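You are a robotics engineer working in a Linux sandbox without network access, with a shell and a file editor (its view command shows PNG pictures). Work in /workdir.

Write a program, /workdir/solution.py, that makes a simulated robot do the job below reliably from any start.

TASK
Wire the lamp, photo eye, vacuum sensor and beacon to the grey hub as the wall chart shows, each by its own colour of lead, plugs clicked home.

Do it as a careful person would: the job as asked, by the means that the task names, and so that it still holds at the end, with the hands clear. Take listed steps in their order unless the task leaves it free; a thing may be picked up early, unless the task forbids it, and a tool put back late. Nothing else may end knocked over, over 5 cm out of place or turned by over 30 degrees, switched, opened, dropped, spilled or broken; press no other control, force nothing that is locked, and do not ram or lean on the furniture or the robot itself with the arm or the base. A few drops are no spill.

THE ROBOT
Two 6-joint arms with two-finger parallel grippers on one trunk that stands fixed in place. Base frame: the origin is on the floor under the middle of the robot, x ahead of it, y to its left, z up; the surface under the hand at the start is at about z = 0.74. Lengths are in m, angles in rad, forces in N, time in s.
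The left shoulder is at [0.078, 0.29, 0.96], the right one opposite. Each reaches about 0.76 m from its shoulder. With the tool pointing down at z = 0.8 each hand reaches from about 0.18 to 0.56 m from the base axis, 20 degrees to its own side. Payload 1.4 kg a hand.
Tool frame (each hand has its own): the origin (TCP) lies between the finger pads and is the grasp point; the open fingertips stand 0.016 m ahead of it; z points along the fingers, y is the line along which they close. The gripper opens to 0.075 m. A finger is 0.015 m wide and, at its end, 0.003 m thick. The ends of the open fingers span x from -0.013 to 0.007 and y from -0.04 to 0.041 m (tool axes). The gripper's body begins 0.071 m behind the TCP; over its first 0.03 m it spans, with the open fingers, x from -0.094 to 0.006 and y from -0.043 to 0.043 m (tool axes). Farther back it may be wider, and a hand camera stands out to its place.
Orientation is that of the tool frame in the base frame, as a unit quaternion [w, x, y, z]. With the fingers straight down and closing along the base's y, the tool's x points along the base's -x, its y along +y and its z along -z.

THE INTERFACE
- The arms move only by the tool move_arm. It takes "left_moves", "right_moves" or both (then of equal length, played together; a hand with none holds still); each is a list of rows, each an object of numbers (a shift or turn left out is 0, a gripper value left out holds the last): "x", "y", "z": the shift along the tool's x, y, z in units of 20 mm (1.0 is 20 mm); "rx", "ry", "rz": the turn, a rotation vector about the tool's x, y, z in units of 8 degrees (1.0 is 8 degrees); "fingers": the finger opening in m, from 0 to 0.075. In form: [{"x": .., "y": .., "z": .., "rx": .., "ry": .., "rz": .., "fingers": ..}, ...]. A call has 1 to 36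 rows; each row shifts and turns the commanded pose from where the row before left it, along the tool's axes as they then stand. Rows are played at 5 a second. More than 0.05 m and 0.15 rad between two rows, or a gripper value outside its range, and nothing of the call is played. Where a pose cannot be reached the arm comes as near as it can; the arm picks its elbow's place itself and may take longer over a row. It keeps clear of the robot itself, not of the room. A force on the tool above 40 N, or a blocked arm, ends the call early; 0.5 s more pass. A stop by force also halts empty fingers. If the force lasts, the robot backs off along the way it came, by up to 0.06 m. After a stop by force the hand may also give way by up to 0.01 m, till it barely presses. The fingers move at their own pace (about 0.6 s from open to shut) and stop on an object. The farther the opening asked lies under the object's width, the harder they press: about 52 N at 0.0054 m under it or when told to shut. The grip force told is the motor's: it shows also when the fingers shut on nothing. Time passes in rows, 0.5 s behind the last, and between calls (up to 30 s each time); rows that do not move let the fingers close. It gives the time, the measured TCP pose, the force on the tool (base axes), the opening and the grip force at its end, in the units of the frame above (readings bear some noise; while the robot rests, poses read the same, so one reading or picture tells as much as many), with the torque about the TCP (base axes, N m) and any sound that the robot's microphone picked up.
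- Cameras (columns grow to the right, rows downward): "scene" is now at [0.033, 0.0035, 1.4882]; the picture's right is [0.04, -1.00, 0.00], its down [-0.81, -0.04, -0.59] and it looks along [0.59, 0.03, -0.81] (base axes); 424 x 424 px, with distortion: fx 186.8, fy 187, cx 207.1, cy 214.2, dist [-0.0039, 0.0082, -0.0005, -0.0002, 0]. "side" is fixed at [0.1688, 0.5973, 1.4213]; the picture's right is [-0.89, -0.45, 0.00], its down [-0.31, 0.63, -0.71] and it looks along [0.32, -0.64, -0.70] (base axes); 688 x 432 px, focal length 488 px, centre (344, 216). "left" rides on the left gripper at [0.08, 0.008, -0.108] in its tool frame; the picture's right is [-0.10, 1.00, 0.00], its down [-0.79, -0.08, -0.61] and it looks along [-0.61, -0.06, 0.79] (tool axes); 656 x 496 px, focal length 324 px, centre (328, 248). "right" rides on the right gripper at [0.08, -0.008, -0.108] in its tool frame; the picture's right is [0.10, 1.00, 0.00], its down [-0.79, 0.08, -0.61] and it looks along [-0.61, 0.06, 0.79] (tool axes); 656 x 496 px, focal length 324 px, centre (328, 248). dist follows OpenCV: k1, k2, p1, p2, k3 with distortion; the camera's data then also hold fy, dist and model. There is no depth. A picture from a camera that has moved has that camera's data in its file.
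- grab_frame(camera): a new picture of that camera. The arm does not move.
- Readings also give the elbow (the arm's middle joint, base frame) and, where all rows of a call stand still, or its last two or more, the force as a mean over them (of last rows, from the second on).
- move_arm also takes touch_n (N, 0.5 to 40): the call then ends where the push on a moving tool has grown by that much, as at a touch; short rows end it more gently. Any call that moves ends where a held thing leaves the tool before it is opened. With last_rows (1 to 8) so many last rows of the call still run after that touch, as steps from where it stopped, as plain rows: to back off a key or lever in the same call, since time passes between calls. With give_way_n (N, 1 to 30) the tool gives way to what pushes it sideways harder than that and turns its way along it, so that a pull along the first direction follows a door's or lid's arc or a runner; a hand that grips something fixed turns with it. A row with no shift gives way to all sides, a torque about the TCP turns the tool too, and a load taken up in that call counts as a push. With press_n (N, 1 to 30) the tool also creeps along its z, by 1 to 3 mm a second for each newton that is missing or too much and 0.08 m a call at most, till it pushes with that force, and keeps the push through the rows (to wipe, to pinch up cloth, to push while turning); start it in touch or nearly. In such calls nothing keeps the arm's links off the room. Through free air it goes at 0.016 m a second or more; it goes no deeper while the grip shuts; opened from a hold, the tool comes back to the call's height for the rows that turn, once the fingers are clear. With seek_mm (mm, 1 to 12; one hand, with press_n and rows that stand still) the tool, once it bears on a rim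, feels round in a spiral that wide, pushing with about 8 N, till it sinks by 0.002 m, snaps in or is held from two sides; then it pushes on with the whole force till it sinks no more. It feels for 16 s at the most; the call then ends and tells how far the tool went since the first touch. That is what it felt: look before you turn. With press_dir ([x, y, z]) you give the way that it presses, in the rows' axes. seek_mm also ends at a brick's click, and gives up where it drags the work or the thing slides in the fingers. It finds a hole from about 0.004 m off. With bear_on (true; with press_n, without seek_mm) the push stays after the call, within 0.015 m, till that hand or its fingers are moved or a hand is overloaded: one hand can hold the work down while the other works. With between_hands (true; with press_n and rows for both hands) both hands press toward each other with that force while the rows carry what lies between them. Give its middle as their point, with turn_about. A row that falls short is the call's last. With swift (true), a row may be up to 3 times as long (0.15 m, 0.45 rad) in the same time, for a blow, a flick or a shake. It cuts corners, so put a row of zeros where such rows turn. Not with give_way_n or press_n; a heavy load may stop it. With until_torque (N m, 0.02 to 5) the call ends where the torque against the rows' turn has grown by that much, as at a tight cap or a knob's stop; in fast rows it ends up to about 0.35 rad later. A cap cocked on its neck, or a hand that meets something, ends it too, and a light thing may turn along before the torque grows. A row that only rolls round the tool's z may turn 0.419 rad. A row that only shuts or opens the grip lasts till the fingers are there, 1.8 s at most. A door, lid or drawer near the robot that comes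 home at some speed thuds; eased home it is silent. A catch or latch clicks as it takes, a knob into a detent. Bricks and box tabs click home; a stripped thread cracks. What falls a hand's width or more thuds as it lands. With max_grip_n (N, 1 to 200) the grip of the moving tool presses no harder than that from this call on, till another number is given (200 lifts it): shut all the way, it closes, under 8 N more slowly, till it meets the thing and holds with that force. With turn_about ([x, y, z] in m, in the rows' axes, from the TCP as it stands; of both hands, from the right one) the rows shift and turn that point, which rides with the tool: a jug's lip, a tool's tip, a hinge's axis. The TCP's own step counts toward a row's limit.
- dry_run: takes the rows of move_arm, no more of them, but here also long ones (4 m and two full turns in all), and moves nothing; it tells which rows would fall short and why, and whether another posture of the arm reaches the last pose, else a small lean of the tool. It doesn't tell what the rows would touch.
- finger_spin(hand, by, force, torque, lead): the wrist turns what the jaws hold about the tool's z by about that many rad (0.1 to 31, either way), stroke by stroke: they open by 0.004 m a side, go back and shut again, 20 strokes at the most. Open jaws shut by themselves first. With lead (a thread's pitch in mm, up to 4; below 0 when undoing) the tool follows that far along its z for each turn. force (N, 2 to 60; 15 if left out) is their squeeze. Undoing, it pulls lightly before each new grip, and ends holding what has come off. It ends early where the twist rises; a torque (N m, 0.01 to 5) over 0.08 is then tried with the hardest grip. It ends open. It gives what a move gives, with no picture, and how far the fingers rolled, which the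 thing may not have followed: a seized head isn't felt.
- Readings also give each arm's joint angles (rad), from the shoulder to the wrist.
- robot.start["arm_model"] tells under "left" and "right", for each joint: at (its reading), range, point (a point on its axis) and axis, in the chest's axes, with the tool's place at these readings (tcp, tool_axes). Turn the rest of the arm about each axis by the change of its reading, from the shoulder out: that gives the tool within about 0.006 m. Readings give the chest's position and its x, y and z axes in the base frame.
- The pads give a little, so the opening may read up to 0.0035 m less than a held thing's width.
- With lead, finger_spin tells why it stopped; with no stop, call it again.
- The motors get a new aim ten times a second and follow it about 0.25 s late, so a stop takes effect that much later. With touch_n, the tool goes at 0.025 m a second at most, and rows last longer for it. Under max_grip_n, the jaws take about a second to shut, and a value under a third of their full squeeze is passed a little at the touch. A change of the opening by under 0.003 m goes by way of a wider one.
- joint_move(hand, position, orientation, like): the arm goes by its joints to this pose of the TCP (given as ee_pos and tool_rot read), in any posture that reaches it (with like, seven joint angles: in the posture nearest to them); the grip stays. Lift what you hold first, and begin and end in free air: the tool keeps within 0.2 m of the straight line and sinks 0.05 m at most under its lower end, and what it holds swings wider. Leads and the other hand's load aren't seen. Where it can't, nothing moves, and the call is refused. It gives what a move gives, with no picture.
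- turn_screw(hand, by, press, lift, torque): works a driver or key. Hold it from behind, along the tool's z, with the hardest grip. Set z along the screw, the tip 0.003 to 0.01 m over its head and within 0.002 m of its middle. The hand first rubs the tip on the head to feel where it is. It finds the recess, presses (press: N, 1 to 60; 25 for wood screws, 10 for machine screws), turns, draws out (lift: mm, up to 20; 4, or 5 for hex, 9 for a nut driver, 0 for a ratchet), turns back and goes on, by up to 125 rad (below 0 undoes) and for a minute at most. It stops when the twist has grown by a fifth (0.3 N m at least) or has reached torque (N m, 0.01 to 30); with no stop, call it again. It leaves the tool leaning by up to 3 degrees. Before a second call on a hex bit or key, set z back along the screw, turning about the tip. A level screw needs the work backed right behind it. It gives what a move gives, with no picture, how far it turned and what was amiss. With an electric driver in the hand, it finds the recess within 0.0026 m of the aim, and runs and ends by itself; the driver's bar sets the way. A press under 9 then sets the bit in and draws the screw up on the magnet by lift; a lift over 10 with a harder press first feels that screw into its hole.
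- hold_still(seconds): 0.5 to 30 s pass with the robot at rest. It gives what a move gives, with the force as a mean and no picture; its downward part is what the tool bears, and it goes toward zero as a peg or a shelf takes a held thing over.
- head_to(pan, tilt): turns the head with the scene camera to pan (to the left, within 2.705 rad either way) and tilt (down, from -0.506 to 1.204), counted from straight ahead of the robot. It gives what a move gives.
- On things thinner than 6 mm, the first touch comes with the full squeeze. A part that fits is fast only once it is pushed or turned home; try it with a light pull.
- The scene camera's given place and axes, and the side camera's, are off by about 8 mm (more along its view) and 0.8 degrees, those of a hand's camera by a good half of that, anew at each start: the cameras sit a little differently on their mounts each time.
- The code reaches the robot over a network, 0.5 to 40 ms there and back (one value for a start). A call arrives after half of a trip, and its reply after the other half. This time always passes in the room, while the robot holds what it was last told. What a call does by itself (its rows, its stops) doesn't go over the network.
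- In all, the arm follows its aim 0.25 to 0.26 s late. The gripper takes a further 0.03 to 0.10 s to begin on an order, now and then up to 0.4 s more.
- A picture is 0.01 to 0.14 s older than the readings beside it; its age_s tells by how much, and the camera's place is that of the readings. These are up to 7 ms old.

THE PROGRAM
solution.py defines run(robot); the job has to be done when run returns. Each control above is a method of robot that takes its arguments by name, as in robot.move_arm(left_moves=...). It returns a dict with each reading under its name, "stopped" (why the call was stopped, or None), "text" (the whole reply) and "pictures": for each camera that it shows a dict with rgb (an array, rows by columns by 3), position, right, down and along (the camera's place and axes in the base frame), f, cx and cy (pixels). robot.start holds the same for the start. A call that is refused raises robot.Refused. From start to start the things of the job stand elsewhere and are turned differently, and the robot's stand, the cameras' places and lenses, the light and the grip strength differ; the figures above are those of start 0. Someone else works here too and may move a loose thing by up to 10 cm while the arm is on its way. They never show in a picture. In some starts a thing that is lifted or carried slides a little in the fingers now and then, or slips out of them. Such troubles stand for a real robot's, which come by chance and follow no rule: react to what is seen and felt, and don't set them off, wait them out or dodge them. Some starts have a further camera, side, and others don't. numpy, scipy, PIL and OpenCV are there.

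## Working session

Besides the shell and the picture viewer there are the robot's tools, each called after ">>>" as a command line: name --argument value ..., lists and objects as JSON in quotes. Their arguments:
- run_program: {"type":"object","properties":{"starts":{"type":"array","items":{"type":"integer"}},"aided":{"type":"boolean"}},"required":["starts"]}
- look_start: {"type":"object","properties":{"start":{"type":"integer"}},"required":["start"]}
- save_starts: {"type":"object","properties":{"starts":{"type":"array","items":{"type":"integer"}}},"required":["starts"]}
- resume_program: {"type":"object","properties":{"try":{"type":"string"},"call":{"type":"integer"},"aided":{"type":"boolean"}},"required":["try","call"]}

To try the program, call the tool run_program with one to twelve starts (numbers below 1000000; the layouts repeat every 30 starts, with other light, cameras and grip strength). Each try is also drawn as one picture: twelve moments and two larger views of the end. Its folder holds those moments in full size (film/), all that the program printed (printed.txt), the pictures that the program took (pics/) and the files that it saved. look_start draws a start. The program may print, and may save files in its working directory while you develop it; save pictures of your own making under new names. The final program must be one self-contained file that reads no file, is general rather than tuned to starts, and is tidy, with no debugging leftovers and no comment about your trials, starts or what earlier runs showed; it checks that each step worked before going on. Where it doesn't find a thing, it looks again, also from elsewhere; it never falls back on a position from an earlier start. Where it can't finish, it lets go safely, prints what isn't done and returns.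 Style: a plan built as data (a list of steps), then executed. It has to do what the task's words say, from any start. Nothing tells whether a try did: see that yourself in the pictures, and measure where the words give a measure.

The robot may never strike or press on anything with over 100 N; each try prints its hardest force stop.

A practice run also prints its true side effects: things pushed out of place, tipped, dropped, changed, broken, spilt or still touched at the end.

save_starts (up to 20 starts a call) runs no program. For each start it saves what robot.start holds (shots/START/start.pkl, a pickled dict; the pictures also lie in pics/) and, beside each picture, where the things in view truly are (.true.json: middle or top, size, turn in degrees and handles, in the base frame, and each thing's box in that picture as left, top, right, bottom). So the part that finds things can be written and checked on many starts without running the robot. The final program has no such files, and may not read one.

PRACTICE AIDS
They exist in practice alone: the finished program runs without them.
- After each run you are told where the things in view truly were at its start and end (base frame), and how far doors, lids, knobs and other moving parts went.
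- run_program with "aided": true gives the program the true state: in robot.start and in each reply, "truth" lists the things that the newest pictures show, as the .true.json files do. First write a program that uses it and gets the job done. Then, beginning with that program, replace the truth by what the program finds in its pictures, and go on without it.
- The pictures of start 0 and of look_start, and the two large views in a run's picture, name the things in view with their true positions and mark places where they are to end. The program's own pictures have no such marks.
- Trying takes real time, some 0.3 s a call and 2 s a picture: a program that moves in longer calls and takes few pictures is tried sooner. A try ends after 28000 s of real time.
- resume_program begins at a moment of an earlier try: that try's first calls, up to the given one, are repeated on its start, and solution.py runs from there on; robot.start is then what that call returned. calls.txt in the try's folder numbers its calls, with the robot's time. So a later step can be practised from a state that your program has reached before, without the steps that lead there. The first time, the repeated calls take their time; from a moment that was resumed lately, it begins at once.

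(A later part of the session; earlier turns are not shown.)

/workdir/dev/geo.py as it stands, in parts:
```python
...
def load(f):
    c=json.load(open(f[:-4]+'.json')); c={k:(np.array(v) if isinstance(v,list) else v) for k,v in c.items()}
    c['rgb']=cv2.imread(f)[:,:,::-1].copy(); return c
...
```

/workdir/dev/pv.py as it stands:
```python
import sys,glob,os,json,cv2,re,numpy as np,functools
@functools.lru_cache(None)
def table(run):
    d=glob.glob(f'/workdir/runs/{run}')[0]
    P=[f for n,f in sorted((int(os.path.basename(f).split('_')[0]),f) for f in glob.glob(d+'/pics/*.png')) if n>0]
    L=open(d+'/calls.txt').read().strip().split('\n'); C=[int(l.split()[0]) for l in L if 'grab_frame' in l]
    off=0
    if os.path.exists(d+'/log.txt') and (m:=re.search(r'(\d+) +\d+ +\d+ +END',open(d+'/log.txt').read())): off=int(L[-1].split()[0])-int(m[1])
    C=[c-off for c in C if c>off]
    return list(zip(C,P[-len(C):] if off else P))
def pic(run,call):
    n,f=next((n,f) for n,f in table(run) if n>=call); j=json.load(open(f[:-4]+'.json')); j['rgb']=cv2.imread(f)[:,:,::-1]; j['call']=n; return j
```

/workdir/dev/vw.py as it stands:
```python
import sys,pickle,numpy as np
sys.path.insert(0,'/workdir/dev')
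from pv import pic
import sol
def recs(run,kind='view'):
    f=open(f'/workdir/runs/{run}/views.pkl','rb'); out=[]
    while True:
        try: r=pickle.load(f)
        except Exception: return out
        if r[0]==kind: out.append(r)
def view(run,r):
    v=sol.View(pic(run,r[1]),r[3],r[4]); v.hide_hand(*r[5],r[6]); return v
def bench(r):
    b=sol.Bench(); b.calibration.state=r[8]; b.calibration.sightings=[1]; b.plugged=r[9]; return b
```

```bash
cd /workdir && cat src/c_world.py && cat dev/rod.py dev/rod1.py dev/rod2.py
```

```text
# ---------------------------------------------------------------- the bench

# The bolted row, from the hub's middle: each socket's offset along y and its height over the table.
ROW = {"lamp": (0.3, 0.04), "eye": (0.185, 0.04), "X1": (0.075, 0.0325), "X2": (0.025, 0.0325),
       "X3": (-0.025, 0.0325), "X4": (-0.075, 0.0325), "vacuum": (-0.19, 0.0365), "beacon": (-0.307, 0.0305)}
# How far the housing under a socket reaches to the right and to the left.
HOUSINGS = {"lamp": (0.04, 0.04), "eye": (0.023, 0.023), "X2": (0.126, 0.076), "vacuum": (0.034, 0.034),
            "beacon": (0.086, 0.036)}
TOWER = np.array([-0.012, -0.055, 0.0])
WALL_BEHIND, EDGE_BEFORE = 0.305, 0.07
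PLATFORM_EDGE = np.array([0.158, 0.0, 0.85])
PLATFORM = ([-0.3, -0.445, 0.785], PLATFORM_EDGE + [0.005, 0.445, 0.008])
HEAD_POLE = ([-0.1, -0.07, 0.8], [0.08, 0.07, 1.7])
TRAVEL_FLOOR, OVER_LEADS = 0.8, 0.87
LEAD_REACH, LOOP_LENGTH = 0.29, 0.37


class Calibration:
    """Estimates the sockets' places together with each arm's errors from sightings of the rings.

    An arm has six joint offsets, six sags under load, a shift of its tool and a turn of its camera.
    """

    ARM_MEAN = np.r_[[0] * 9, [0.01] * 3, [0] * 6]
    ARM_SPREAD = np.r_[[0.035] * 6, 1e-5, 0.002, 0.003, 0.01, 0.015, 0.03, [0.0015] * 3, [0.003] * 3]
    JOINT_PLAY, PIXEL_NOISE = 0.0025, 0.4
    PART = {"left": slice(0, 18), "right": slice(18, 36)}

    def __init__(self):
        row = np.array([[0.33, 0.04 + y, TABLE + z] for y, z in ROW.values()])
        swing = np.cross(UP, row - row.mean(0)).ravel()
        self.spread = np.diag(np.r_[self.ARM_SPREAD, self.ARM_SPREAD, [0.002, 0.002, 0.0015] * len(ROW)] ** 2)
        self.spread[36:, 36:] += np.tile(np.diag([0.12, 0.1, 0.001]) ** 2, (len(ROW), len(ROW)))
        self.spread[36:, 36:] += 0.02 ** 2 * np.outer(swing, swing)
        self.prior = np.r_[self.ARM_MEAN, self.ARM_MEAN, row.ravel()]
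        self.prior_weight = np.linalg.inv(self.spread)
        self.state = self.prior.copy()
        self.mounts = {hand: nominal_mount(hand) for hand in SIDE}
        self.sightings = []

    @property
    def sockets(self):
        return dict(zip(ROW, self.state[36:].reshape(-1, 3)))

    def joint_error(self, hand, q):
        errors = self.state[self.PART[hand]]
        return errors[:6] + errors[6:12] * gravity_torque(hand, q)

    def tool_shift(self, hand):
        return self.state[self.PART[hand]][12:15]

    def poses(self, hand, q, state):
        """The true poses of the tool and its camera at these joint readings."""
        errors = state[..., self.PART[hand]]
        p, R = forward(hand, q + errors[..., :6] + errors[..., 6:12] * gravity_torque(hand, q))
        p, carrier = p + apply(R, errors[..., 12:15]), R @ turn(errors[..., 15:])
        return (p, R), (p + carrier @ self.mounts[hand][0], carrier @ self.mounts[hand][1])

    def predict(self, hand, q, focal):
        """Where the rings show from the picture's middle, how that varies with the state, and its noise."""
        states = self.state + 1e-6 * np.eye(len(self.state) + 1, len(self.state), -1)
        place, axes = self.poses(hand, q, states)[1]
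        local = (states[:, 36:].reshape(len(states), -1, 3) - place[:, None]) @ axes
        pixels = (focal * local[..., :2] / np.maximum(local[..., 2:], 0.02)).reshape(len(states), -1)
        J = (pixels[1:] - pixels[0]).T / 1e-6
        play = self.JOINT_PLAY * J[:, self.PART[hand]][:, :6]
        return pixels[0], J, play @ play.T + self.PIXEL_NOISE ** 2 * np.eye(len(J))

    def match(self, hand, q, view):
        """Tell which ring in the picture is which socket; empty unless one reading is clearly the best."""
        spots = ring_spots(view) - view.middle
        expected, J, noise = self.predict(hand, q, view.focal)
        spread = J @ self.spread @ J.T + noise
        spread += np.diag(2 + 5e-4 * np.diag(spread))

        def surprise(pairs):
            rows = pixel_rows(pairs)
            miss = spots[list(pairs.values())].ravel() - expected[rows]
            return miss @ np.linalg.solve(spread[np.ix_(rows, rows)], miss)

        near = np.flatnonzero(norm(expected.reshape(-1, 2)) < 2 * view.focal)
        options = [pair for pair in itertools.product(near, range(len(spots))) if surprise(dict([pair])) < 16]
        readings = []
        for seed in options:
            pairs = dict([seed])
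            while more := [{**pairs, k: j} for k, j in options if k not in pairs and j not in pairs.values()]:
                grown = min(more, key=surprise)
                if surprise(grown) > surprise(pairs) + 14:
                    break
                pairs = grown
            readings.append((12 * len(pairs) - surprise(pairs), pairs))
        merit, best = max(readings, key=lambda reading: reading[0], default=(0, {}))
        rival = max((other for other, pairs in readings if not pairs.items() & best.items()), default=0)
        return {k: spots[j] for k, j in best.items()} if len(best) >= 3 and merit > rival + 7 else {}

    def add(self, hand, q, focal, rings):
        self.sightings.append((hand, q, focal, pixel_rows(rings), np.ravel(list(rings.values()))))
        for _ in range(4 if len(self.sightings) < 25 else 1):
            weight, pull = self.prior_weight.copy(), self.prior_weight @ (self.prior - self.state)
            for *shot, rows, seen in self.sightings:
                expected, J, noise = self.predict(*shot)
                miss, trust = seen - expected[rows], np.linalg.inv(noise[np.ix_(rows, rows)])
                trust /= np.sqrt(1 + miss @ trust @ miss / (3 * len(rows)))
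                weight += J[rows].T @ trust @ J[rows]
                pull += J[rows].T @ trust @ miss
            self.spread = np.linalg.inv(weight)
            self.state = self.state + self.spread @ pull


def pixel_rows(rings):
    return [2 * ring + k for ring in rings for k in (0, 1)]


@dataclass
class Bench:
    """What is known of the bench: the row, the plugs that stand in it, and what was last seen and heard."""
    calibration: Calibration = field(default_factory=Calibration)
    chart: dict = field(default_factory=dict)
    plugged: dict = field(default_factory=dict)
    lying: list = field(default_factory=list)
    views: list = field(default_factory=list)
    heard: set = field(default_factory=set)

    @property
    def sockets(self):
        return self.calibration.sockets

    @property
    def hub(self):
        return (self.sockets["X2"] + self.sockets["X3"]) / 2

    @property
    def standoff(self):
        """How far the row is from the robot's platform."""
        return self.hub[0] - PLATFORM_EDGE[0]

    @property
    def cramped(self):
        """Whether a loop of lead that falls toward the robot can come to rest on it."""
        return self.standoff < 0.155

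    def span(self, name):
        """The way from a socket to the one that it is to be wired to."""
        ends = next(ends for ends in self.chart.values() if name in ends)
        return sum(self.sockets[end] - self.sockets[name] for end in ends)

    def housing_distance(self, points, names=HOUSINGS):
        return np.minimum.reduce([box_distance(points - self.sockets[name], [-0.047, -HOUSINGS[name][0], -0.1],
                                               [0.023, HOUSINGS[name][1], 0]) for name in names])

    def tower_distance(self, points):
        foot = self.sockets["beacon"] + TOWER
        return segment_distance(points, foot, foot + 0.065 * UP) - 0.018

    def plugged_distance(self, points, height=0.04):
        gaps = [segment_distance(points, self.sockets[name], self.sockets[name] + height * UP) for name in self.plugged]
        return np.minimum.reduce(gaps + [np.ones(points.shape[:-1])]) - BODY_RADIUS

    def distance(self, points, travelling=False):
        """How far points are from all that is fixed, the table aside. Travel also keeps over the leads."""
        gaps = [box_distance(points, *PLATFORM), box_distance(points, *HEAD_POLE)]
        gaps += [segment_distance(points - arm_base(hand), -0.11 * UP, 0.03 * UP) - 0.064 for hand in SIDE]
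        if not self.calibration.sightings:
            return np.minimum.reduce(gaps + [points[..., 2] - 0.85, 0.51 - points[..., 0], 0.46 - points[..., 1]])
        gaps += [self.hub[0] + WALL_BEHIND - points[..., 0], self.hub[1] + 0.52 - points[..., 1],
                 self.tower_distance(points)]
        if travelling:
            return np.minimum.reduce(gaps + [points[..., 2] - TRAVEL_FLOOR, self.plugged_distance(points, 0.05) - 0.023])
        return np.minimum.reduce(gaps + [self.housing_distance(points), self.plugged_distance(points)])

    def in_the_open(self, view, places):
        """Whether places are on the table, with nothing coloured that is fixed between them and the camera."""
        sight = places[:, None] + unit(view.place - places)[:, None] * np.arange(-0.01, 0.2, 0.005)[:, None]
        gaps = [self.housing_distance(sight, ("lamp", "eye", "vacuum")) + 0.003,
                self.tower_distance(sight), self.plugged_distance(sight) - 0.003]
        on_table = box_distance((places - self.hub)[:, :2], [-EDGE_BEFORE, -0.58], [WALL_BEHIND + 0.01, 0.47]) < 0
        return on_table & (np.minimum.reduce(gaps).min(1) > 0)

    def plug_places(self, view, colour):
        places = thick_places(view, colour)
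        return places[self.in_the_open(view, places)]

    def note(self, view):
        """Bring what is known of the loose plugs up to date, and give those that this view shows."""
        self.views = self.views[-11:] + [view]
        seen = [plug for colour in COLOURS for plug in find_lying(view, colour, self.plug_places(view, colour))]
        kept = [old for old in self.lying if all(norm(old.centre - new.centre) > 0.012 for new in seen)
                and self.covered(old.centre + 0.004 * CIRCLE, [old.colour]).any()]
        self.lying = []
        for colour in COLOURS:
            loose = 2 - list(self.plugged.values()).count(colour)
            self.lying += [plug for plug in seen + kept if plug.colour == colour][:loose]
        return seen

    def covered(self, points, colours=COLOURS):
        """Whether a lead lay at each of these points when it was last in sight."""
        answer = np.zeros(points.shape[:-1], bool)
        for view in self.views:
            pixels = view.project(points)
            shown = (sample(view.free, pixels, 0) > 0) & (unit(view.place - points)[..., 2] > 0.5)
            answer = np.where(shown, sum(sample(view.mask[colour], pixels, 0) for colour in colours) > 0, answer)
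        return answer

    def lying_distance(self, points, apart_from):
        """How far points are from the loose plugs, save the one at the given place."""
        gaps = [segment_distance(points, plug.centre - 0.009 * plug.axis, plug.centre + 0.02 * plug.axis)
                for plug in self.lying if norm(plug.centre - apart_from) > 0.006]
        return np.minimum.reduce(gaps + [np.ones(points.shape[:-1])]) - BODY_RADIUS

    def within_reach(self, colour, centres, axes):
        """Whether the lead is long enough for its loose plug to be at these poses."""
        fixed = [self.sockets[name] + 0.08 * UP for name, lead in self.plugged.items() if lead == colour]
        return norm(centres - 0.06 * axes - fixed[0]) < LEAD_REACH if fixed else np.ones(centres.shape[:-1], bool)
import os
os.environ['OPENBLAS_NUM_THREADS']='1'
import numpy as np
from sol import *
N=20; LL=0.425/N; PL=0.048
SUB=np.maximum(1-abs(np.arange(0,N+2.01,1/3)[:,None]-np.arange(N+3)),0)
def skew(v):
    S=np.zeros(v.shape+(3,)); S[...,0,1]=-v[...,2];S[...,0,2]=v[...,1];S[...,1,2]=-v[...,0]; return S-np.swapaxes(S,-1,-2)
class Rod:
    """link 0 = plug A (from pin to boot), links 1..N cable, link N+1 = plug B (boot to pin); local z along the chain; weight 1 per metre"""
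    def __init__(s,centre,axis,side,f=0.010,k=0.008,straight=False,pw=0.25,L=0.41,y=9,tw=1,mu=.6):
        s.y,s.tw,s.mu=y,tw,mu
        LL=L/N
        s.f,s.k=f,k; s.len=np.r_[PL,[LL]*N,PL]; s.w=np.r_[pw,[LL]*N,pw]
        z=-axis; R=np.stack([UP,np.cross(z,UP),z],1); bend=np.zeros(N+1); bend[N//2-1:N//2+2]=side*np.pi/3
        s.rest=turn(np.outer(bend*(not straight),[1,0,0])); s.R=turn(np.outer(np.r_[0,np.cumsum(bend)],UP))@R; s.p0=centre+PIN_END*axis
        s.fix={}; s.d=np.zeros(3*N+9); s.mask=np.tri(N+3,N+2,-1)
    @property
    def P(s): return s.p0+np.r_[[[0,0,0]],np.cumsum(s.R[:,:,2]*s.len[:,None],0)]
    def plug(s,e):
        """centre and frame (z toward the pin)"""
        P=s.P
        return (P[0]+PIN_END*s.R[0,:,2],s.R[0]*[1,-1,-1]) if e==0 else (P[-1]-PIN_END*s.R[-1,:,2],s.R[-1])
    def step(s,sdf):
        P=s.P; n=3*N+9
        J=np.zeros((N+3,3,n)); J[:,:,:3]=np.eye(3)
        J[:,:,3:]=(-skew((P[:,None]-P[None,:-1])*s.mask[...,None])).transpose(0,2,1,3).reshape(N+3,3,-1)
        wn=np.r_[s.w,0]/2+np.r_[0,s.w]/2; g=wn@J[:,2]; H=np.diag(np.r_[[1.]*3,[.003]*3,[s.k+0.004]*(n-6)])
        Jf=J.reshape(-1,n); H+=(Jf.T*np.repeat(wn,3))@Jf*60
        th=rotvec(s.R[1:]@np.swapaxes(s.R[:-1]@s.rest,1,2))
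        if norm(th).max()>s.y:
            th*=np.minimum(1,s.y/(norm(th)+1e-9))[:,None]; s.rest=np.swapaxes(s.R[:-1],1,2)@turn(-th)@s.R[1:]
        t=unit(s.R[1:,:,2]+s.R[:-1,:,2]); g[6:]+=s.k*(th+(s.tw-1)*t*dot(t,th)[:,None]).ravel()
        H[6:,6:]+=np.einsum('ab,ai,aj->aibj',np.eye(N+1),t,t).reshape(n-6,n-6)*s.k*(s.tw-1)
        for e,(c,R) in s.fix.items():
            c0,R0=s.plug(e); Jr=np.zeros((3,n)); Jr[:,3:6 if e==0 else n]=np.tile(np.eye(3),1 if e==0 else N+2); Jp=J[-e]
            H+=1e5*Jp.T@Jp+100*Jr.T@Jr; g+=1e5*Jp.T@(P[-e]-c-PIN_END*R[:,2])+100*Jr.T@rotvec(R0@R.T)
        D=sdf((SUB@P)[:,None]+np.r_[np.zeros((1,3)),1e-5*np.eye(3)]); nn=unit(D[:,1:]-D[:,:1]); D=D[:,0]-SUB@np.r_[.006,.006,[.002]*(N-1),.006,.006]
        for e in s.fix: D[slice(0,5) if e==0 else slice(-5,None)]=1
        c=np.flatnonzero(D<0.012); D=np.maximum(D[c],-0.002); Jc=np.tensordot(SUB[c],J,1); wn=SUB@wn/3; Jn=np.einsum('ci,cin->cn',nn[c],Jc); Jt=(Jc-nn[c,:,None]*Jn[:,None]).reshape(-1,n)
        d=s.d; I=np.arange(6,n); act=D<2e-4; Fn=wn[c]*act
        for it in range(9):
            eps=1e-2 if it==0 else 3e-3*0.6**it
            A=H+(Jn.T*act*1000)@Jn+(Jt.T*np.repeat(s.mu*Fn/np.maximum(norm((Jt@d).reshape(-1,3)),eps*.1),3))@Jt
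            A[I,I]+=s.f/np.repeat(np.maximum(norm(d[6:].reshape(-1,3)),eps),3)
            d=-np.linalg.solve(A,g+Jn.T@(act*1000*D)); pen=-(D+Jn@d); Fn=.5*Fn+.5*np.clip(1000*pen*act,0,1); act=pen>0
        d*=min(1,0.25/abs(d[3:]).max()); s.d=d; s.p0=s.p0+d[:3]
        s.R=turn(np.cumsum(d[3:].reshape(-1,3),0))@s.R
def world(b,tool=None):
    def sdf(x):
        g=[box_distance(x,[b.hub[0]-EDGE_BEFORE,-1,.6],[1,1,TABLE]),b.housing_distance(x),box_distance(x,[-.3,-.445,.79],[.158,.445,.85]),b.tower_distance(x),b.hub[0]+WALL_BEHIND-x[...,0]]
        if tool is not None:
            l=(x-tool[0])@tool[1]; g.append(box_distance(l,[-.09,-.04,-.2],[-.008,.04,-.072])-.015)
            l[...,1]=abs(l[...,1]); g.append(box_distance(l,[-.03,.0115,-.07],[.002,.013,.0])-.005)
        return np.minimum.reduce(g)
    return sdf
def carry(rod,e,b,poses):
    """poses: list of tool poses, interpolated"""
    c,R=rod.plug(e); p0,R0=poses[0]; lc,lR=R0.T@(c-p0),R0.T@R
    for (pa,Ra),(pb,Rb) in zip(poses,poses[1:]):
        v=rotvec(Rb@Ra.T)
        for t in np.linspace(0,1,int(max(norm(pb-pa)/.004,norm(v)/.05))+2)[1:]:
            p,R=pa+t*(pb-pa),turn(t*v)@Ra; rod.fix[e]=(p+R@lc,R@lR); rod.step(world(b,(p,R)))
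from rod import *
from vw import *
import re,time
from mont import mont
def way(T): return [(p,R) for p,(_,R) in zip(np.linspace(T[0][0],T[-1][0],len(T)),T)]
import functools
recs=functools.lru_cache(None)(recs)
TAIL=[]
def replay(run,first,last,centre,axis,side,**par):
    W=np.loadtxt(f'/workdir/runs/{run}/wrench.txt'); V={r[1]:r for r in recs(run) if first<=r[1]<=last}; b=bench(V[max(V)]); ev={}
    for l in open(f'/workdir/runs/{run}/log.txt'):
        if m:=re.match(r'\s*(\d+).* grip (\w+) w 1[1-4]',l): ev[int(m[1])]=m[2]
        if 'heard: snap' in l: ev[int(l.split()[0])]='snap'
        if '> let_go' in l: ev.setdefault(int(l.split()[0]),'free')
    rod=Rod(np.array(centre),heading(np.radians(axis)),side,**par); e=0; holder=None; q={}; out={}
    pose=lambda h,x:b.calibration.poses(h,x,b.calibration.state)[0]
    for n in range(first,last+1):
        for r in W[W[:,0]==n]:
            h='left' if r[1]<0 else 'right'; new=r[[2,3,5,6,7,8]]
            if h==holder: carry(rod,e,b,way([pose(h,x) for x in np.linspace(q[h],new,7 if norm(new-q[h])>.3 else 2)]))
            q[h]=new
        if n in ev:
            if ev[n]=='free':
                if holder:
                    holder=None; rod.fix.pop(e,0)
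                    for _ in range(10): rod.step(world(b))
            elif ev[n]=='snap':
                holder=None; e=1
                for _ in range(30): rod.step(world(b))
            else:
                if holder is None and e==1:
                    # bring the model's tail to where the real one was picked
                    p,R=pose(ev[n],q[ev[n]]); a=next(float(m[2]) for l in open(f'/workdir/runs/{run}/log.txt') if (m:=re.match(r'\s*(\d+) .* held \w+ a (\S+)',l)) and int(m[1])>n)
                    pl=plug_in_hand(None,np.radians(a),FRONT_GRIP).moved(p,R); c,Rp=rod.plug(1); TAIL.append(norm(pl.centre-c))
                    yaw=np.arctan2(np.cross(Rp[:,2],pl.axis)[2],Rp[:,2]@pl.axis)
                    carry(rod,1,b,[(c,FINGERS_DOWN),(pl.centre,turn(yaw*UP)@FINGERS_DOWN)])
                holder=ev[n]
        if n in V: out[n]=rod.P
    return out,V
if __name__=='__main__':
    run=sys.argv[1]; a=eval(sys.argv[2]); res=[]
    for par in eval(sys.argv[3]):
        t=time.time(); o,V=replay(run,*a,**par); res.append(o); print(par,'%.0fs'%(time.time()-t),o[max(o)][N//2+1].round(3))
    ims=[]
    for n in eval(sys.argv[4]):
        n=min(k for k in V if k>=n); v=view(run,V[n]); im=v.rgb[:,:,::-1].copy()
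        for o,c in zip(res,((255,255,255),(255,0,255),(255,255,0),(0,0,0))):
            P=o[n]; ok=(P-v.place)@v.axes[:,2]>.01; u=v.project(P).astype(int)
            for i in np.flatnonzero(ok[1:]&ok[:-1]): cv2.line(im,tuple(u[i].tolist()),tuple(u[i+1].tolist()),c,2)
        cv2.putText(im,str(n),(5,22),0,.7,(255,0,255),2); ims.append(im)
    mont(ims,'/tmp/m.png',4,.7)
from rod1 import *
def cases():
    out=[]
    for run in ('017_start34','018_start47','018_start58','030_start61','030_start70'):
        cur=None
        for l in open(f'/workdir/runs/{run}/log.txt'):
            if m:=re.match(r'\s*(\d+).*> connect (\w+)',l): cur=dict(run=run,first=int(m[1])+1,col=m[2],snaps=0)
            elif not cur: continue
            elif 'seen' in l and 'seen' not in cur:
                S=[(np.array(a.split(),float),float(b)) for a,b in re.findall(r'\[([^\]]+)\] yaw (\S+)',l)]
                if len(S)==2: cur['seen']=S
            elif ' grasp ' in l and 'c' not in cur:
                if 'seen' not in cur: cur=None; continue
                c=np.array(re.search(r'\[(.*)\]',l)[1].split(),float); (c,yaw),(o,_)=sorted(cur['seen'],key=lambda s:norm(s[0]-c))
                cur.update(c=c,yaw=yaw,side=np.sign(np.cross(-heading(np.radians(yaw)),o-c)[2]))
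            elif 'snap' in l or '> drag' in l:
                cur['snaps']+='snap' in l
                if cur['snaps']==2 or 'snap' not in l:
                    cur['last']=int(l.split()[0])+10*('snap' in l)
                    if 'c' in cur and cur['snaps']: out.append(cur)
                    cur=None
    return out
def data():
    if os.path.exists('/tmp/roddata.pkl'): return pickle.load(open('/tmp/roddata.pkl','rb'))
    C=cases()
    for c in C:
        c['obs']={}
        for r in recs(c['run']):
            if c['first']+10<r[1]<=c['last']:
                for t in r[7] or []:
                    if t['name']==c['col']+' lead': c['obs'][r[1]]=np.r_[t['centre'],t['top_z']]-[{'34':.004,'47':.006,'58':.011}[c['run'][-2:]],{'34':-.004,'47':-.004,'58':.022}[c['run'][-2:]],0,0]
    pickle.dump(C,open('/tmp/roddata.pkl','wb')); return C
def score(par):
    S=[]; TAIL.clear(); A=[]
    for c in data():
        o,V=replay(c['run'],c['first'],c['last'],c['c'],c['yaw'],c['side'],**par); e=[]
        for n,t in c['obs'].items(): P=o[n][1:-1]; e.append(min(norm(P.mean(0)-t[:3]),.05)+min(abs(P[:,2].max()+.002-t[3]),.03))
        S+=e; A.append((o[max(o)][N//2+1]-bench(V[max(V)]).hub)[0] if c['snaps']==2 else np.nan)
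    return '%s score %.4f tail %.0f apex %s'%(par,np.mean(S),1000*np.median(TAIL),' '.join('%3.0f'%(100*a) for a in A))
if __name__=='__main__':
    print([(c['run'][-2:],c['col'],c['snaps']) for c in data()])
    from multiprocessing import Pool
    with Pool(2) as p:
        for s in p.imap(score,eval(sys.argv[1])): print(s,flush=True)
```

```bash
cd /workdir && cat dev/hook.py dev/resume.py dev/mkres.py dev/build.sh; ls; ls dev runs 2>/dev/null | head -150
```

```text
# ======== dev hooks
import sys, time, traceback, functools, pickle
np.set_printoptions(precision=4, suppress=True, linewidth=200)
sys.stdout=open('log.txt','w',buffering=1)
G={'truth':None,'n':0,'t':0,'t0':time.time(),'depth':0}
WR=open('wrench.txt','w',buffering=1)
def L(*a): print('%4d %5.0f %5.0f '%(G['n'],G['t'],time.time()-G['t0'])+'  '*G['depth'],*a)
def mm(v): return np.round(np.asarray(v)*1000,1)
def fmt(a):
    if isinstance(a,Arm): return a.hand
    if isinstance(a,(str,dict)): return str(a)
    if isinstance(a,(float,np.floating)): return '%.3f'%a
    if isinstance(a,np.ndarray) and a.size<7: return str(a.round(3))
    return '.'
def trace(cls,name):
    f=getattr(cls,name)
    def g(self,*a,**k):
        L('>',name,*map(fmt,a)); G['depth']+=1
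        try: return f(self,*a,**k)
        finally: G['depth']-=1
    setattr(cls,name,g)
for n in 'find_row calibrate pick put_down pass_over seat let_go connect search drag inspect read_chart recover press_again tidy swing_away'.split():
    if hasattr(Wiring,n): trace(Wiring,n)
def after(obj,name,cb):
    isd=isinstance(obj,dict); f=obj[name] if isd else getattr(obj,name)
    def g(*a,**k):
        r=f(*a,**k); cb(r,*a,**k); return r
    if isd: obj[name]=g
    else: setattr(obj,name,g)
def terr(plug):
    T=[t for t in G['truth'] or [] if t['name']==plug.colour+' plug']
    if not T: return ''
    c=plug.centre+0.003*plug.axis; t=min(T,key=lambda t:norm(c-t['centre']))
    return 'err %s tilt %.0f/%s'%(mm(c-t['centre']).round(),np.degrees(np.arccos(-plug.axis[2])),t.get('tilt'))
def draw(view,plug,tag,ok=True):
    im=view.rgb.copy(); u=view.project(plug.centre).round().astype(int); o=np.clip(u-70,0,[656-140,496-140]); im=cv2.resize(im[o[1]:o[1]+140,o[0]:o[0]+140],None,fx=3,fy=3,interpolation=cv2.INTER_CUBIC)
    for a in list(plug_outline(view,plug.centre,plug.axis)[0])+[view.project(plug.centre+PIN_END*plug.axis)]: cv2.circle(im,tuple(np.round((a-o)*3+1).astype(int).tolist()),2,(255,255,255) if ok else (255,0,255),-1)
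    cv2.putText(im,'%d %s'%(G['n'],tag),(4,16),0,.5,(255,255,255)); cv2.imwrite('d%04d_%s.jpg'%(G['n'],tag),im[:,:,::-1])
def cb_fit(r,view,start,prior,frame,ps,as_):
    if start is not prior or as_[0]<.2:
        G['fit']=r; draw(view,r[0],'fit',r[1]>.45); L('fit share %.2f'%r[1],'moved',mm(r[0].centre-prior.centre),terr(r[0]),'SLID' if start is prior else '')
        pickle.dump(('fit',G['n'],prior.__dict__,r[0].__dict__,r[1]),PK); PK.flush()
after(globals(),'fit_plug',cb_fit)
PK=open('views.pkl','wb')
def cb_look(v,a,learn=False): pickle.dump(('view',G['n'],a.hand,v.place,v.axes,v.tool,a.width,G['truth'],a.calibration.state,dict(a.bench.plugged)),PK); PK.flush()
after(Arm,'look',cb_look)
after(globals(),'fit_mount',lambda r,h,s:L('mount',mm(r[0][0]-nominal_mount(h)[0]),'share %.2f'%r[1]))
after(Arm,'check_held',lambda r,arm,v:L('held',arm.hand,'a %.1f s %.1f off %.1f w %.1f'%(np.degrees(held_angle(arm.held)),1000*(PAD-arm.held.centre)@arm.held.axis,1000*np.cross(arm.held.axis,PAD-arm.held.centre)[1],arm.width*1000)))
def cb_ly(r,s,v):
    if G.get('col'): L('seen',''.join(p.colour[0] for p in r),*['%s yaw %.0f %s'%(p.centre.round(3),np.degrees(np.arctan2(p.axis[1],p.axis[0])),terr(p)) for p in r if p.colour==G['col']])
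after(Bench,'note',cb_ly)
_hov=Wiring.hover
def hov(g): L('grasp',g.arm.hand,'cost %.1f s %.1f open %.0f a %.0f roll %.0f'%(g.cost,g.along*1000,g.opening*1000,np.degrees(g.angle),np.degrees(g.roll)),g.plug.centre.round(3)); _hov(g)
Wiring.hover=staticmethod(hov)
after(Wiring,'read_chart',lambda r,s:L('chart',s.bench.chart))
_adv=Wiring.advance
def adv(s,c,*a): G['col']=c; return _adv(s,c,*a)
Wiring.advance=adv
after(Arm,'exert',lambda r,a,f,p:L('exert',f[2].round(1),'F',a.force.round(1),'pin',mm(a.pose[0]+a.pose[1]@p-min(a.bench.sockets.values(),key=lambda s:norm(s-a.pose[0]))),'tilt %.1f'%np.degrees(np.arccos(-(a.pose[1]@a.held.axis)[2]))))
after(Arm,'grip',lambda r,a,w:L('grip',a.hand,'w %.1f'%(a.width*1000),'F',a.force.round(1),'at',a.pose[0].round(3),'z',a.pose[1][:,2].round(2)) if w==0 else 0)
def cb_cal(r,s,h):
    c=s.bench.calibration; x=c.state[c.PART[h]]; L('cal',np.degrees(x[:6]).round(1),np.degrees(x[7:12]).round(2),mm(x[12:15]),np.degrees(x[15:]).round(2),'hub',s.bench.hub,[len(x[3])//2 for x in c.sightings])
after(Wiring,'calibrate',cb_cal)
def endaim(a,rows):
    p,R=a.aim
    for r in rows: p=p+R@np.array([r[c] for c in 'xyz'])*.02; R=R@turn(np.array([r['r'+c] for c in 'xyz'])*np.radians(8))
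    return p,R
CAP=1200
_set=Arm.settle; FR=FRICTION.copy(); ST=open('settle.txt','w',buffering=1)
def settle(a,p,R,tol,way,slack,steps=6):
    n=G['n']; m0=p-a.pose[0]; _set(a,p,R,tol,way,slack,steps); m=p-a.pose[0]
    print(n,G['n']-n,tol*1000+(steps%6)*10,mm(norm(m0)),mm(norm(m-way*(m@way))),mm(m@way),file=ST)
Arm.settle=settle
class Spy:
    def __init__(s,r): s.r=r; s.start=r.start; s.Refused=r.Refused
    def __getattr__(s,n):
        def f(**k):
            if G['n']>=CAP or time.time()-G['t0']>2700: raise KeyboardInterrupt
            r=getattr(s.r,n)(**k); G['n']+=1; G['t']=r.get('time',G['t'])
            if n=='grab_frame': G['truth']=r.get('truth')
            else:
                x=[l for l in r['text'].split('\n') if not l.startswith(('left_','right_','left joints','right joints','time','chest','head','stops so','hardest press'))]
                if x: L('TEXT',x)
                for a in G['job'].arms:
                    if a.hand+'_moves' in k: print(G['n'],SIDE[a.hand],*r[a.hand+'_joint angles'],*inverse(a.hand,*endaim(a,k[a.hand+'_moves'])).round(4),*r.get(a.hand+'_mean force',r[a.hand+'_force']),*r[a.hand+'_wrist_torque'],r[a.hand+'_width'],file=WR)
            return r
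        return f
after(Wiring,'__init__',lambda r,s,robot:G.update(job=s))
_run=run
def run(robot):
    try: _run(Spy(robot))
    except BaseException: traceback.print_exc(file=sys.stdout)
    L('END',G['job'].missing(),G['job'].bench.plugged); cb_cal(0,G['job'],'left'); cb_cal(0,G['job'],'right'); L(mm(np.array(list(G['job'].bench.sockets.values()))-G['job'].bench.hub).T)
after(Wiring,'loops_on_robot',lambda r,s:L('on robot',*[(c,mm(p).round()) for c,p in r]))
after(Arm,'draw',lambda r,a,pl,w=None:L('draw',mm(a.aim[0]-a.reading()[0]),a.hand,r,'of',len(pl),'at',a.pose[0].round(3),'x',a.pose[1][:,0].round(2),'F',a.force.round(1)))
def side():
    if 'side' in G['job'].arms[0].robot.start['pictures'] or G.get('side'):
        try: G['job'].arms[0].robot.grab_frame(camera='side')
        except Exception: pass
SIDEPICS=False
after(Wiring,'seat',lambda *a: SIDEPICS and side())


# ======== dev resume
def restore(robot):
    job=Wiring(robot); c=job.bench.calibration
    c.state=np.array(SAVED['state']); c.prior=c.state.copy(); c.spread=np.eye(len(c.state))*1e-7; c.prior_weight=np.linalg.inv(c.spread)
    c.mounts={h:(np.array(a),np.array(b)) for h,(a,b) in SAVED['mounts'].items()}
    q=inverse('left',np.array([.3,.1,.95]),FINGERS_DOWN); c.sightings=[('left',q,324,[4,5],c.predict('left',q,324)[0][4:6])]
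    Arm.sighting_count=lambda s:10
    job.bench.plugged=dict(SAVED['plugged']); job.bench.chart={'red':('X2','lamp'),'yellow':('X1','eye'),'green':('X3','beacon'),'blue':('X4','vacuum')}
    return job
def _run(robot):
    job=restore(robot); PLAN(job)
from vw import *
run,call=sys.argv[1],int(sys.argv[2]); R=[r for r in recs(run) if r[1]<=call]; M={}
for r in R:
    c=bench(r).calibration; car=r[5][1]@sol.turn(c.state[c.PART[r[2]]][15:]); M[r[2]]=((car.T@(r[3]-r[5][0])).tolist(),(car.T@r[4]).tolist())
open('/tmp/saved.py','w').write('\nSAVED=%r\n'%dict(state=R[-1][8].tolist(),mounts=M,plugged=R[-1][9])+'def PLAN(job): '+sys.argv[3]+'\n')
#!/bin/bash
cd /workdir; cat src/[a-y]_*.py > dev/sol.py
if [ "$1" = final ]; then cp dev/sol.py solution.py; elif [ -n "$1" ]; then cat dev/sol.py "$@" > solution.py; fi
__pycache__
dev
pics
runs
shots
solution.py
src
src_v1
src_v2
src_v3
src_v4
start0
dev:
ba.py
ba0.pkl
ba1.pkl
ba13.pkl
base.py
build.sh
c1.py
cams0.pkl
cr.py
e.py
ed.py
em.py
em2.py
exp.py
f1.py
fing.pkl
fing.py
g1.py
geo.py
h1.py
hook.py
kin.py
lg.sh
lib.py
ls.py
lv.py
mkres.py
mont.py
names.py
o.py
o2.py
obs.py
obs0.pkl
obs1.pkl
obs13.pkl
ov.py
prof.py
pv.py
resume.py
rod.py
rod1.py
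rod2.py
rp.py
rs.py
s1.py
s2.py
s3.py
s4.py
s5.py
se.py
se2.py
se3.py
se4.py
se5.py
show.py
sm.py
sol.py
st.py
t1.py
t2.py
t3.py
t4.py
t5.py
tru.py
vis.py
vw.py
w1.py
w2.py
wb.py
wr.py
zoom.py

runs:
003_start0
004_start0
004_start1
004_start13
005_start0
006_start0
007_start0
008_start0
009_start0
010_start0
011_start0
012_start0
013_start0
013_start1
013_start10
013_start13
014_start0
015_start1
016_start0
017_start34
018_start47
018_start58
019_start47
020_start47
021_start47
022_start47
023_start47
024_start47
025_start47
026_start47
027_start47
028_start47
029_start47
030_start61
030_start70
031_start61
```

```bash
cd /workdir && ls runs/031_start61 | grep -v '^d0' | head -30; cat runs/031_start61/printed.txt | tail -5; ls runs/031_start61/film; cd dev; python3 rod2.py "[dict(f=.004,k=.03),dict(f=.004,k=.05),dict(f=.002,k=.05),dict(f=.004,k=.03,tw=.3),dict(f=.004,k=.03,tw=3),dict(f=.004,k=.03,pw=.1),dict(f=.004,k=.03,pw=.6),dict(f=.008,k=.05)]"
```

```text
calls.txt
film
film.png
log.txt
pics
printed.txt
settle.txt
solution.py
views.pkl
wrench.txt
00_0s.png
01_42s.png
02_89s.png
03_135s.png
04_214s.png
05_302s.png
06_464s.png
07_643s.png
08_797s.png
09_935s.png
10_1154s.png
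11_1288s.png
[('34', 'green', 2), ('34', 'red', 2), ('34', 'yellow', 2), ('34', 'blue', 2), ('47', 'red', 1), ('47', 'green', 1), ('47', 'yellow', 2), ('47', 'blue', 2), ('58', 'red', 2), ('58', 'yellow', 2), ('58', 'blue', 2), ('58', 'green', 2), ('61', 'red', 2), ('61', 'yellow', 2), ('61', 'blue', 2), ('61', 'green', 2), ('70', 'red', 2), ('70', 'yellow', 2), ('70', 'blue', 2)]
{'f': 0.004, 'k': 0.03} score 0.0396 tail 36 apex  11  -9 -16  -7 nan nan -15  -5   3 -14  10  -8  -5 -11   1  -4   7 -17 -13
{'f': 0.004, 'k': 0.05} score 0.0417 tail 43 apex  -2   7   0 -15 nan nan  -7  -6   4  -9  14  -2 -12  -5  -2  -9  -2 -15 -14
{'f': 0.002, 'k': 0.05} score 0.0428 tail 38 apex  -8   3  13 -16 nan nan  -4  -5   2  -5  14   7 -10  -3  -3  -8  -3 -11 -15
{'f': 0.004, 'k': 0.03, 'tw': 0.3} score 0.0404 tail 36 apex   6 -12 -16  -6 nan nan -15  -3  -9 -15  -0  -6  -5 -16   1  -6   6 -17 -14
{'f': 0.004, 'k': 0.03, 'tw': 3} score 0.0412 tail 35 apex  11   8 -14  -2 nan nan -13   1   9 -12  13  -3  -5   6   3 -10   4 -17 -11
{'f': 0.004, 'k': 0.03, 'pw': 0.1} score 0.0406 tail 42 apex  12  -9 -16  -7 nan nan -15  -5   3 -14  -2  -8  -4 -12  -0  -4  -4 -17 -12
{'f': 0.004, 'k': 0.03, 'pw': 0.6} score 0.0421 tail 48 apex -11  -9 -16  -7 nan nan -15  -5   5 -15  11  -8  -5 -11   0  -4 -12 -17 -12
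{'f': 0.008, 'k': 0.05} score 0.0424 tail 50 apex -10  -1  -7 -12 nan nan  -8  -6   7 -11  13  -6 -13  -7  -3  -9  -5 -15 -14
```

View /workdir/runs/031_start61/film.png

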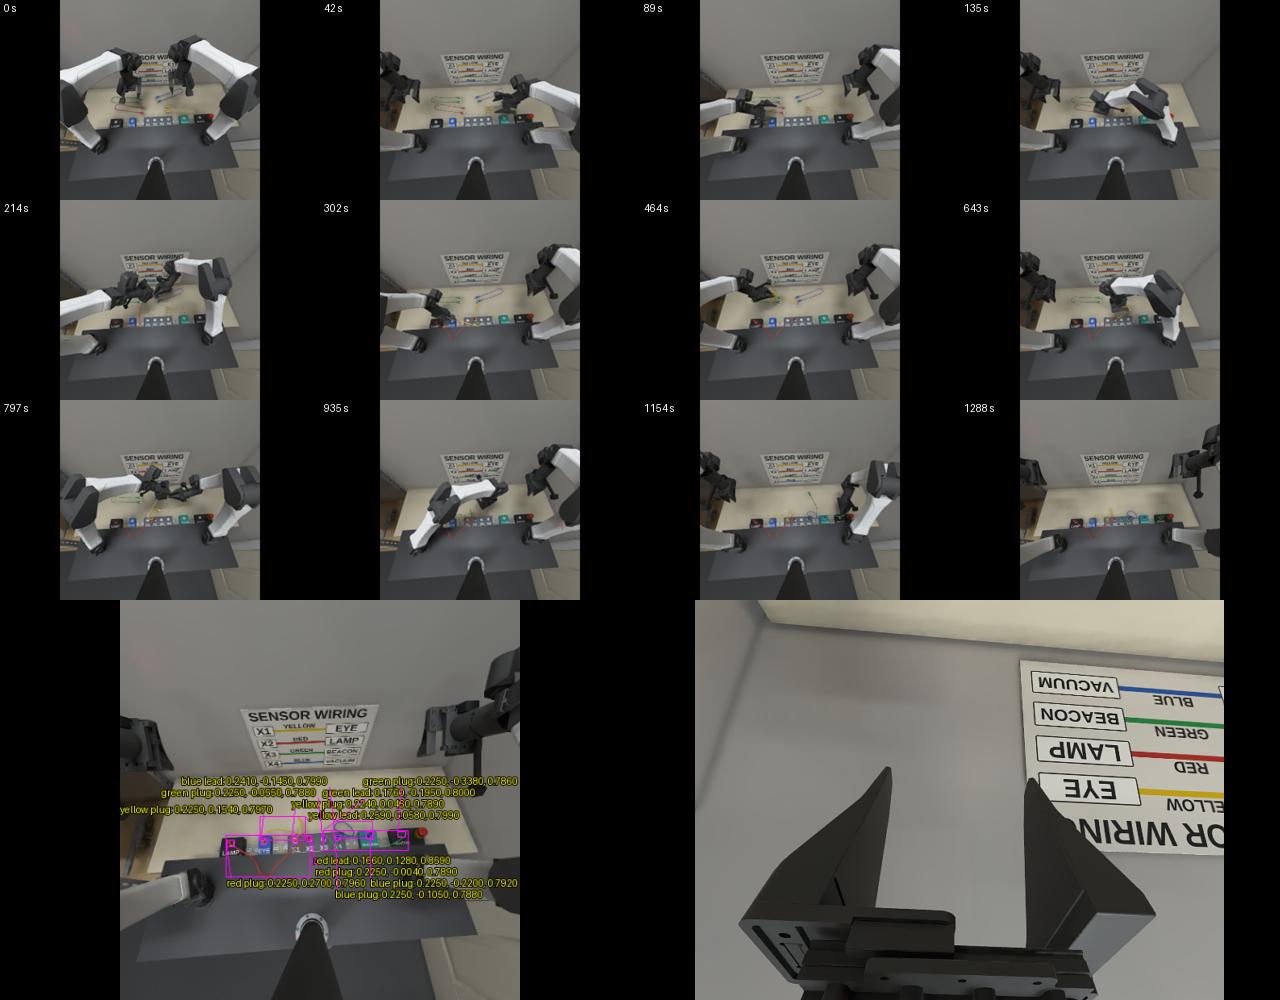

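View /workdir/runs/030_start70/film.png

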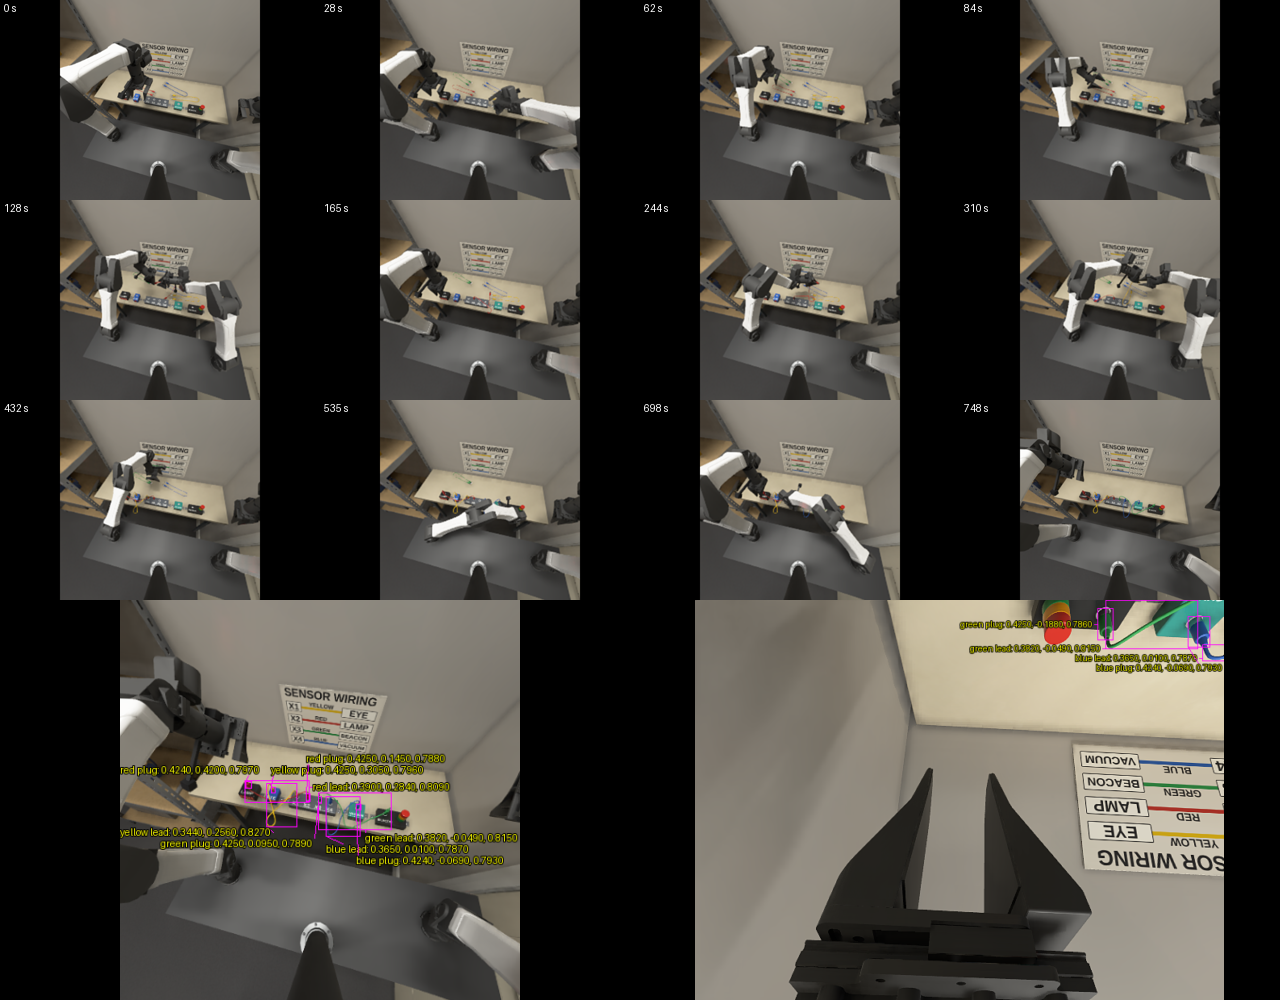

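```bash
cd /workdir/dev && cat ls.py vw.py; head -c 1500 t5.py; ls ../shots | tr '\n' ' '; ls ../shots/1 ../shots/1/pics; python3 -c "
import json;d=json.load(open('../shots/1/pics/'+[f for f in __import__('os').listdir('../shots/1/pics') if 'true' in f and 'scene' in f][0]));print(str(d)[:1500])"
```

```text
import sys,glob,re,numpy as np
from sol import *
for d in sorted(glob.glob('/workdir/runs/'+sys.argv[1])):
    try: W=np.loadtxt(d+'/wrench.txt'); L=open(d+'/log.txt').read().split('\n')
    except Exception: continue
    out={}
    for l in L:
        if m:=re.search(r'> connect (\w+)',l): c=m[1]
        if m:=re.search(r'> seat (\w+) (\w+)',l): h,n=m[1],m[2]; n0=int(l.split()[0])
        if 'heard: snap' in l:
            k=int(l.split()[0]); r=W[(W[:,0]<=k)&(W[:,1]==SIDE[h])][-1]; q=r[[2,3,5,6,7,8]]; R=forward(h,r[9:15])[1]
            r0=W[(W[:,0]<=n0)&(W[:,1]==SIDE[h])][-1]; R0=forward(h,r0[9:15])[1]
            out.setdefault(c,[]).append('%s%-6s cam %4.0f (from z %4.0f)'%(h[0],n,np.degrees(np.arctan2(R[1,0],R[0,0])),np.degrees(np.arctan2(R0[1,2],R0[0,2]))))
    print(d[14:]); [print('  %-6s'%c,' | '.join(v)) for c,v in out.items()]
import sys,pickle,numpy as np
sys.path.insert(0,'/workdir/dev')
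from pv import pic
import sol
def recs(run,kind='view'):
    f=open(f'/workdir/runs/{run}/views.pkl','rb'); out=[]
    while True:
        try: r=pickle.load(f)
        except Exception: return out
        if r[0]==kind: out.append(r)
def view(run,r):
    v=sol.View(pic(run,r[1]),r[3],r[4]); v.hide_hand(*r[5],r[6]); return v
def bench(r):
    b=sol.Bench(); b.calibration.state=r[8]; b.calibration.sightings=[1]; b.plugged=r[9]; return b
from vw import *
from sol import *
for run in sys.argv[1:]:
    n=m=hit=0
    for r in recs(run):
        if not r[9]: continue
        b=bench(r); v=view(run,r); sp=ring_spots(v)
        for name,s in b.sockets.items():
            if v.shows(s+0.01*CIRCLE).all() and unit(v.place-s)[2]>0.5:
                d=norm(v.on_level(sp,s[2])-s).min(initial=1)
                if name in b.plugged:
                    n+=1
                    if d<0.008: print(run,r[1],name,round(d*1000,1),stands_at(v,b.plugged[name],s),find_ring(v,s,0.006) is not None)
                else: m+=1; hit+=d<0.008
    print(run,'plugged views',n,'open views',m,'hit',hit)
0 1 10 11 12 13 14 15 16 17 18 19 2 20 21 22 23 24 25 26 27 28 29 3 4 5 6 7 8 9 ../shots/1:
pics
start.pkl

../shots/1/pics:
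000_left.json
000_left.png
000_left.true.json
000_right.json
000_right.png
000_right.true.json
000_scene.json
000_scene.png
000_scene.true.json
000_side.json
000_side.png
000_side.true.json
{'time_s': 0.0, 'things': [{'name': 'yellow lead', 'centre': [0.299, -0.244, 0.742], 'corners': [[0.292, -0.132, 0.747], [0.268, -0.332, 0.742], [0.301, -0.338, 0.742], [0.334, -0.137, 0.747]], 'top_z': 0.747, 'box': [239, 222, 297, 241]}, {'name': 'yellow plug', 'centre': [0.337, -0.114, 0.747], 'size': [0.014, 0.014, 0.052], 'yaw': -24.0, 'tilt': 90, 'foot_top_z': [0.74, 0.755], 'box': [225, 220, 239, 225]}, {'name': 'yellow plug', 'centre': [0.295, -0.109, 0.747], 'size': [0.014, 0.014, 0.052], 'yaw': -109.0, 'tilt': 90, 'foot_top_z': [0.74, 0.754], 'box': [224, 231, 239, 236]}, {'name': 'red lead', 'centre': [0.343, 0.211, 0.742], 'corners': [[0.345, 0.305, 0.742], [0.297, 0.109, 0.747], [0.338, 0.099, 0.747], [0.381, 0.295, 0.742]], 'top_z': 0.747, 'box': [116, 213, 173, 234]}, {'name': 'red plug', 'centre': [0.333, 0.076, 0.747], 'size': [0.014, 0.014, 0.052], 'yaw': 134.0, 'tilt': 90, 'foot_top_z': [0.74, 0.754], 'box': [173, 222, 187, 227]}, {'name': 'red plug', 'centre': [0.292, 0.086, 0.747], 'size': [0.014, 0.014, 0.052], 'yaw': 16.0, 'tilt': 90, 'foot_top_z': [0.74, 0.754], 'box': [169, 232, 184, 238]}, {'name': 'green lead', 'centre': [0.42, 0.247, 0.742], 'corners': [[0.412, 0.343, 0.742], [0.39, 0.14, 0.747], [0.432, 0.137, 0.747], [0.445, 0.337, 0.742]], 'top_z': 0.747, 'box': [109, 196, 164, 211]}, {'name': 'green plug', 'centre': [0.43, 0.113, 0.747], 'size': [0.014, 0.014, 0.052], 'yaw': 168.0, 'tilt': 90, 'foot_top_z': [0.74, 0.755], 'box': [164, 199, 178,
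```

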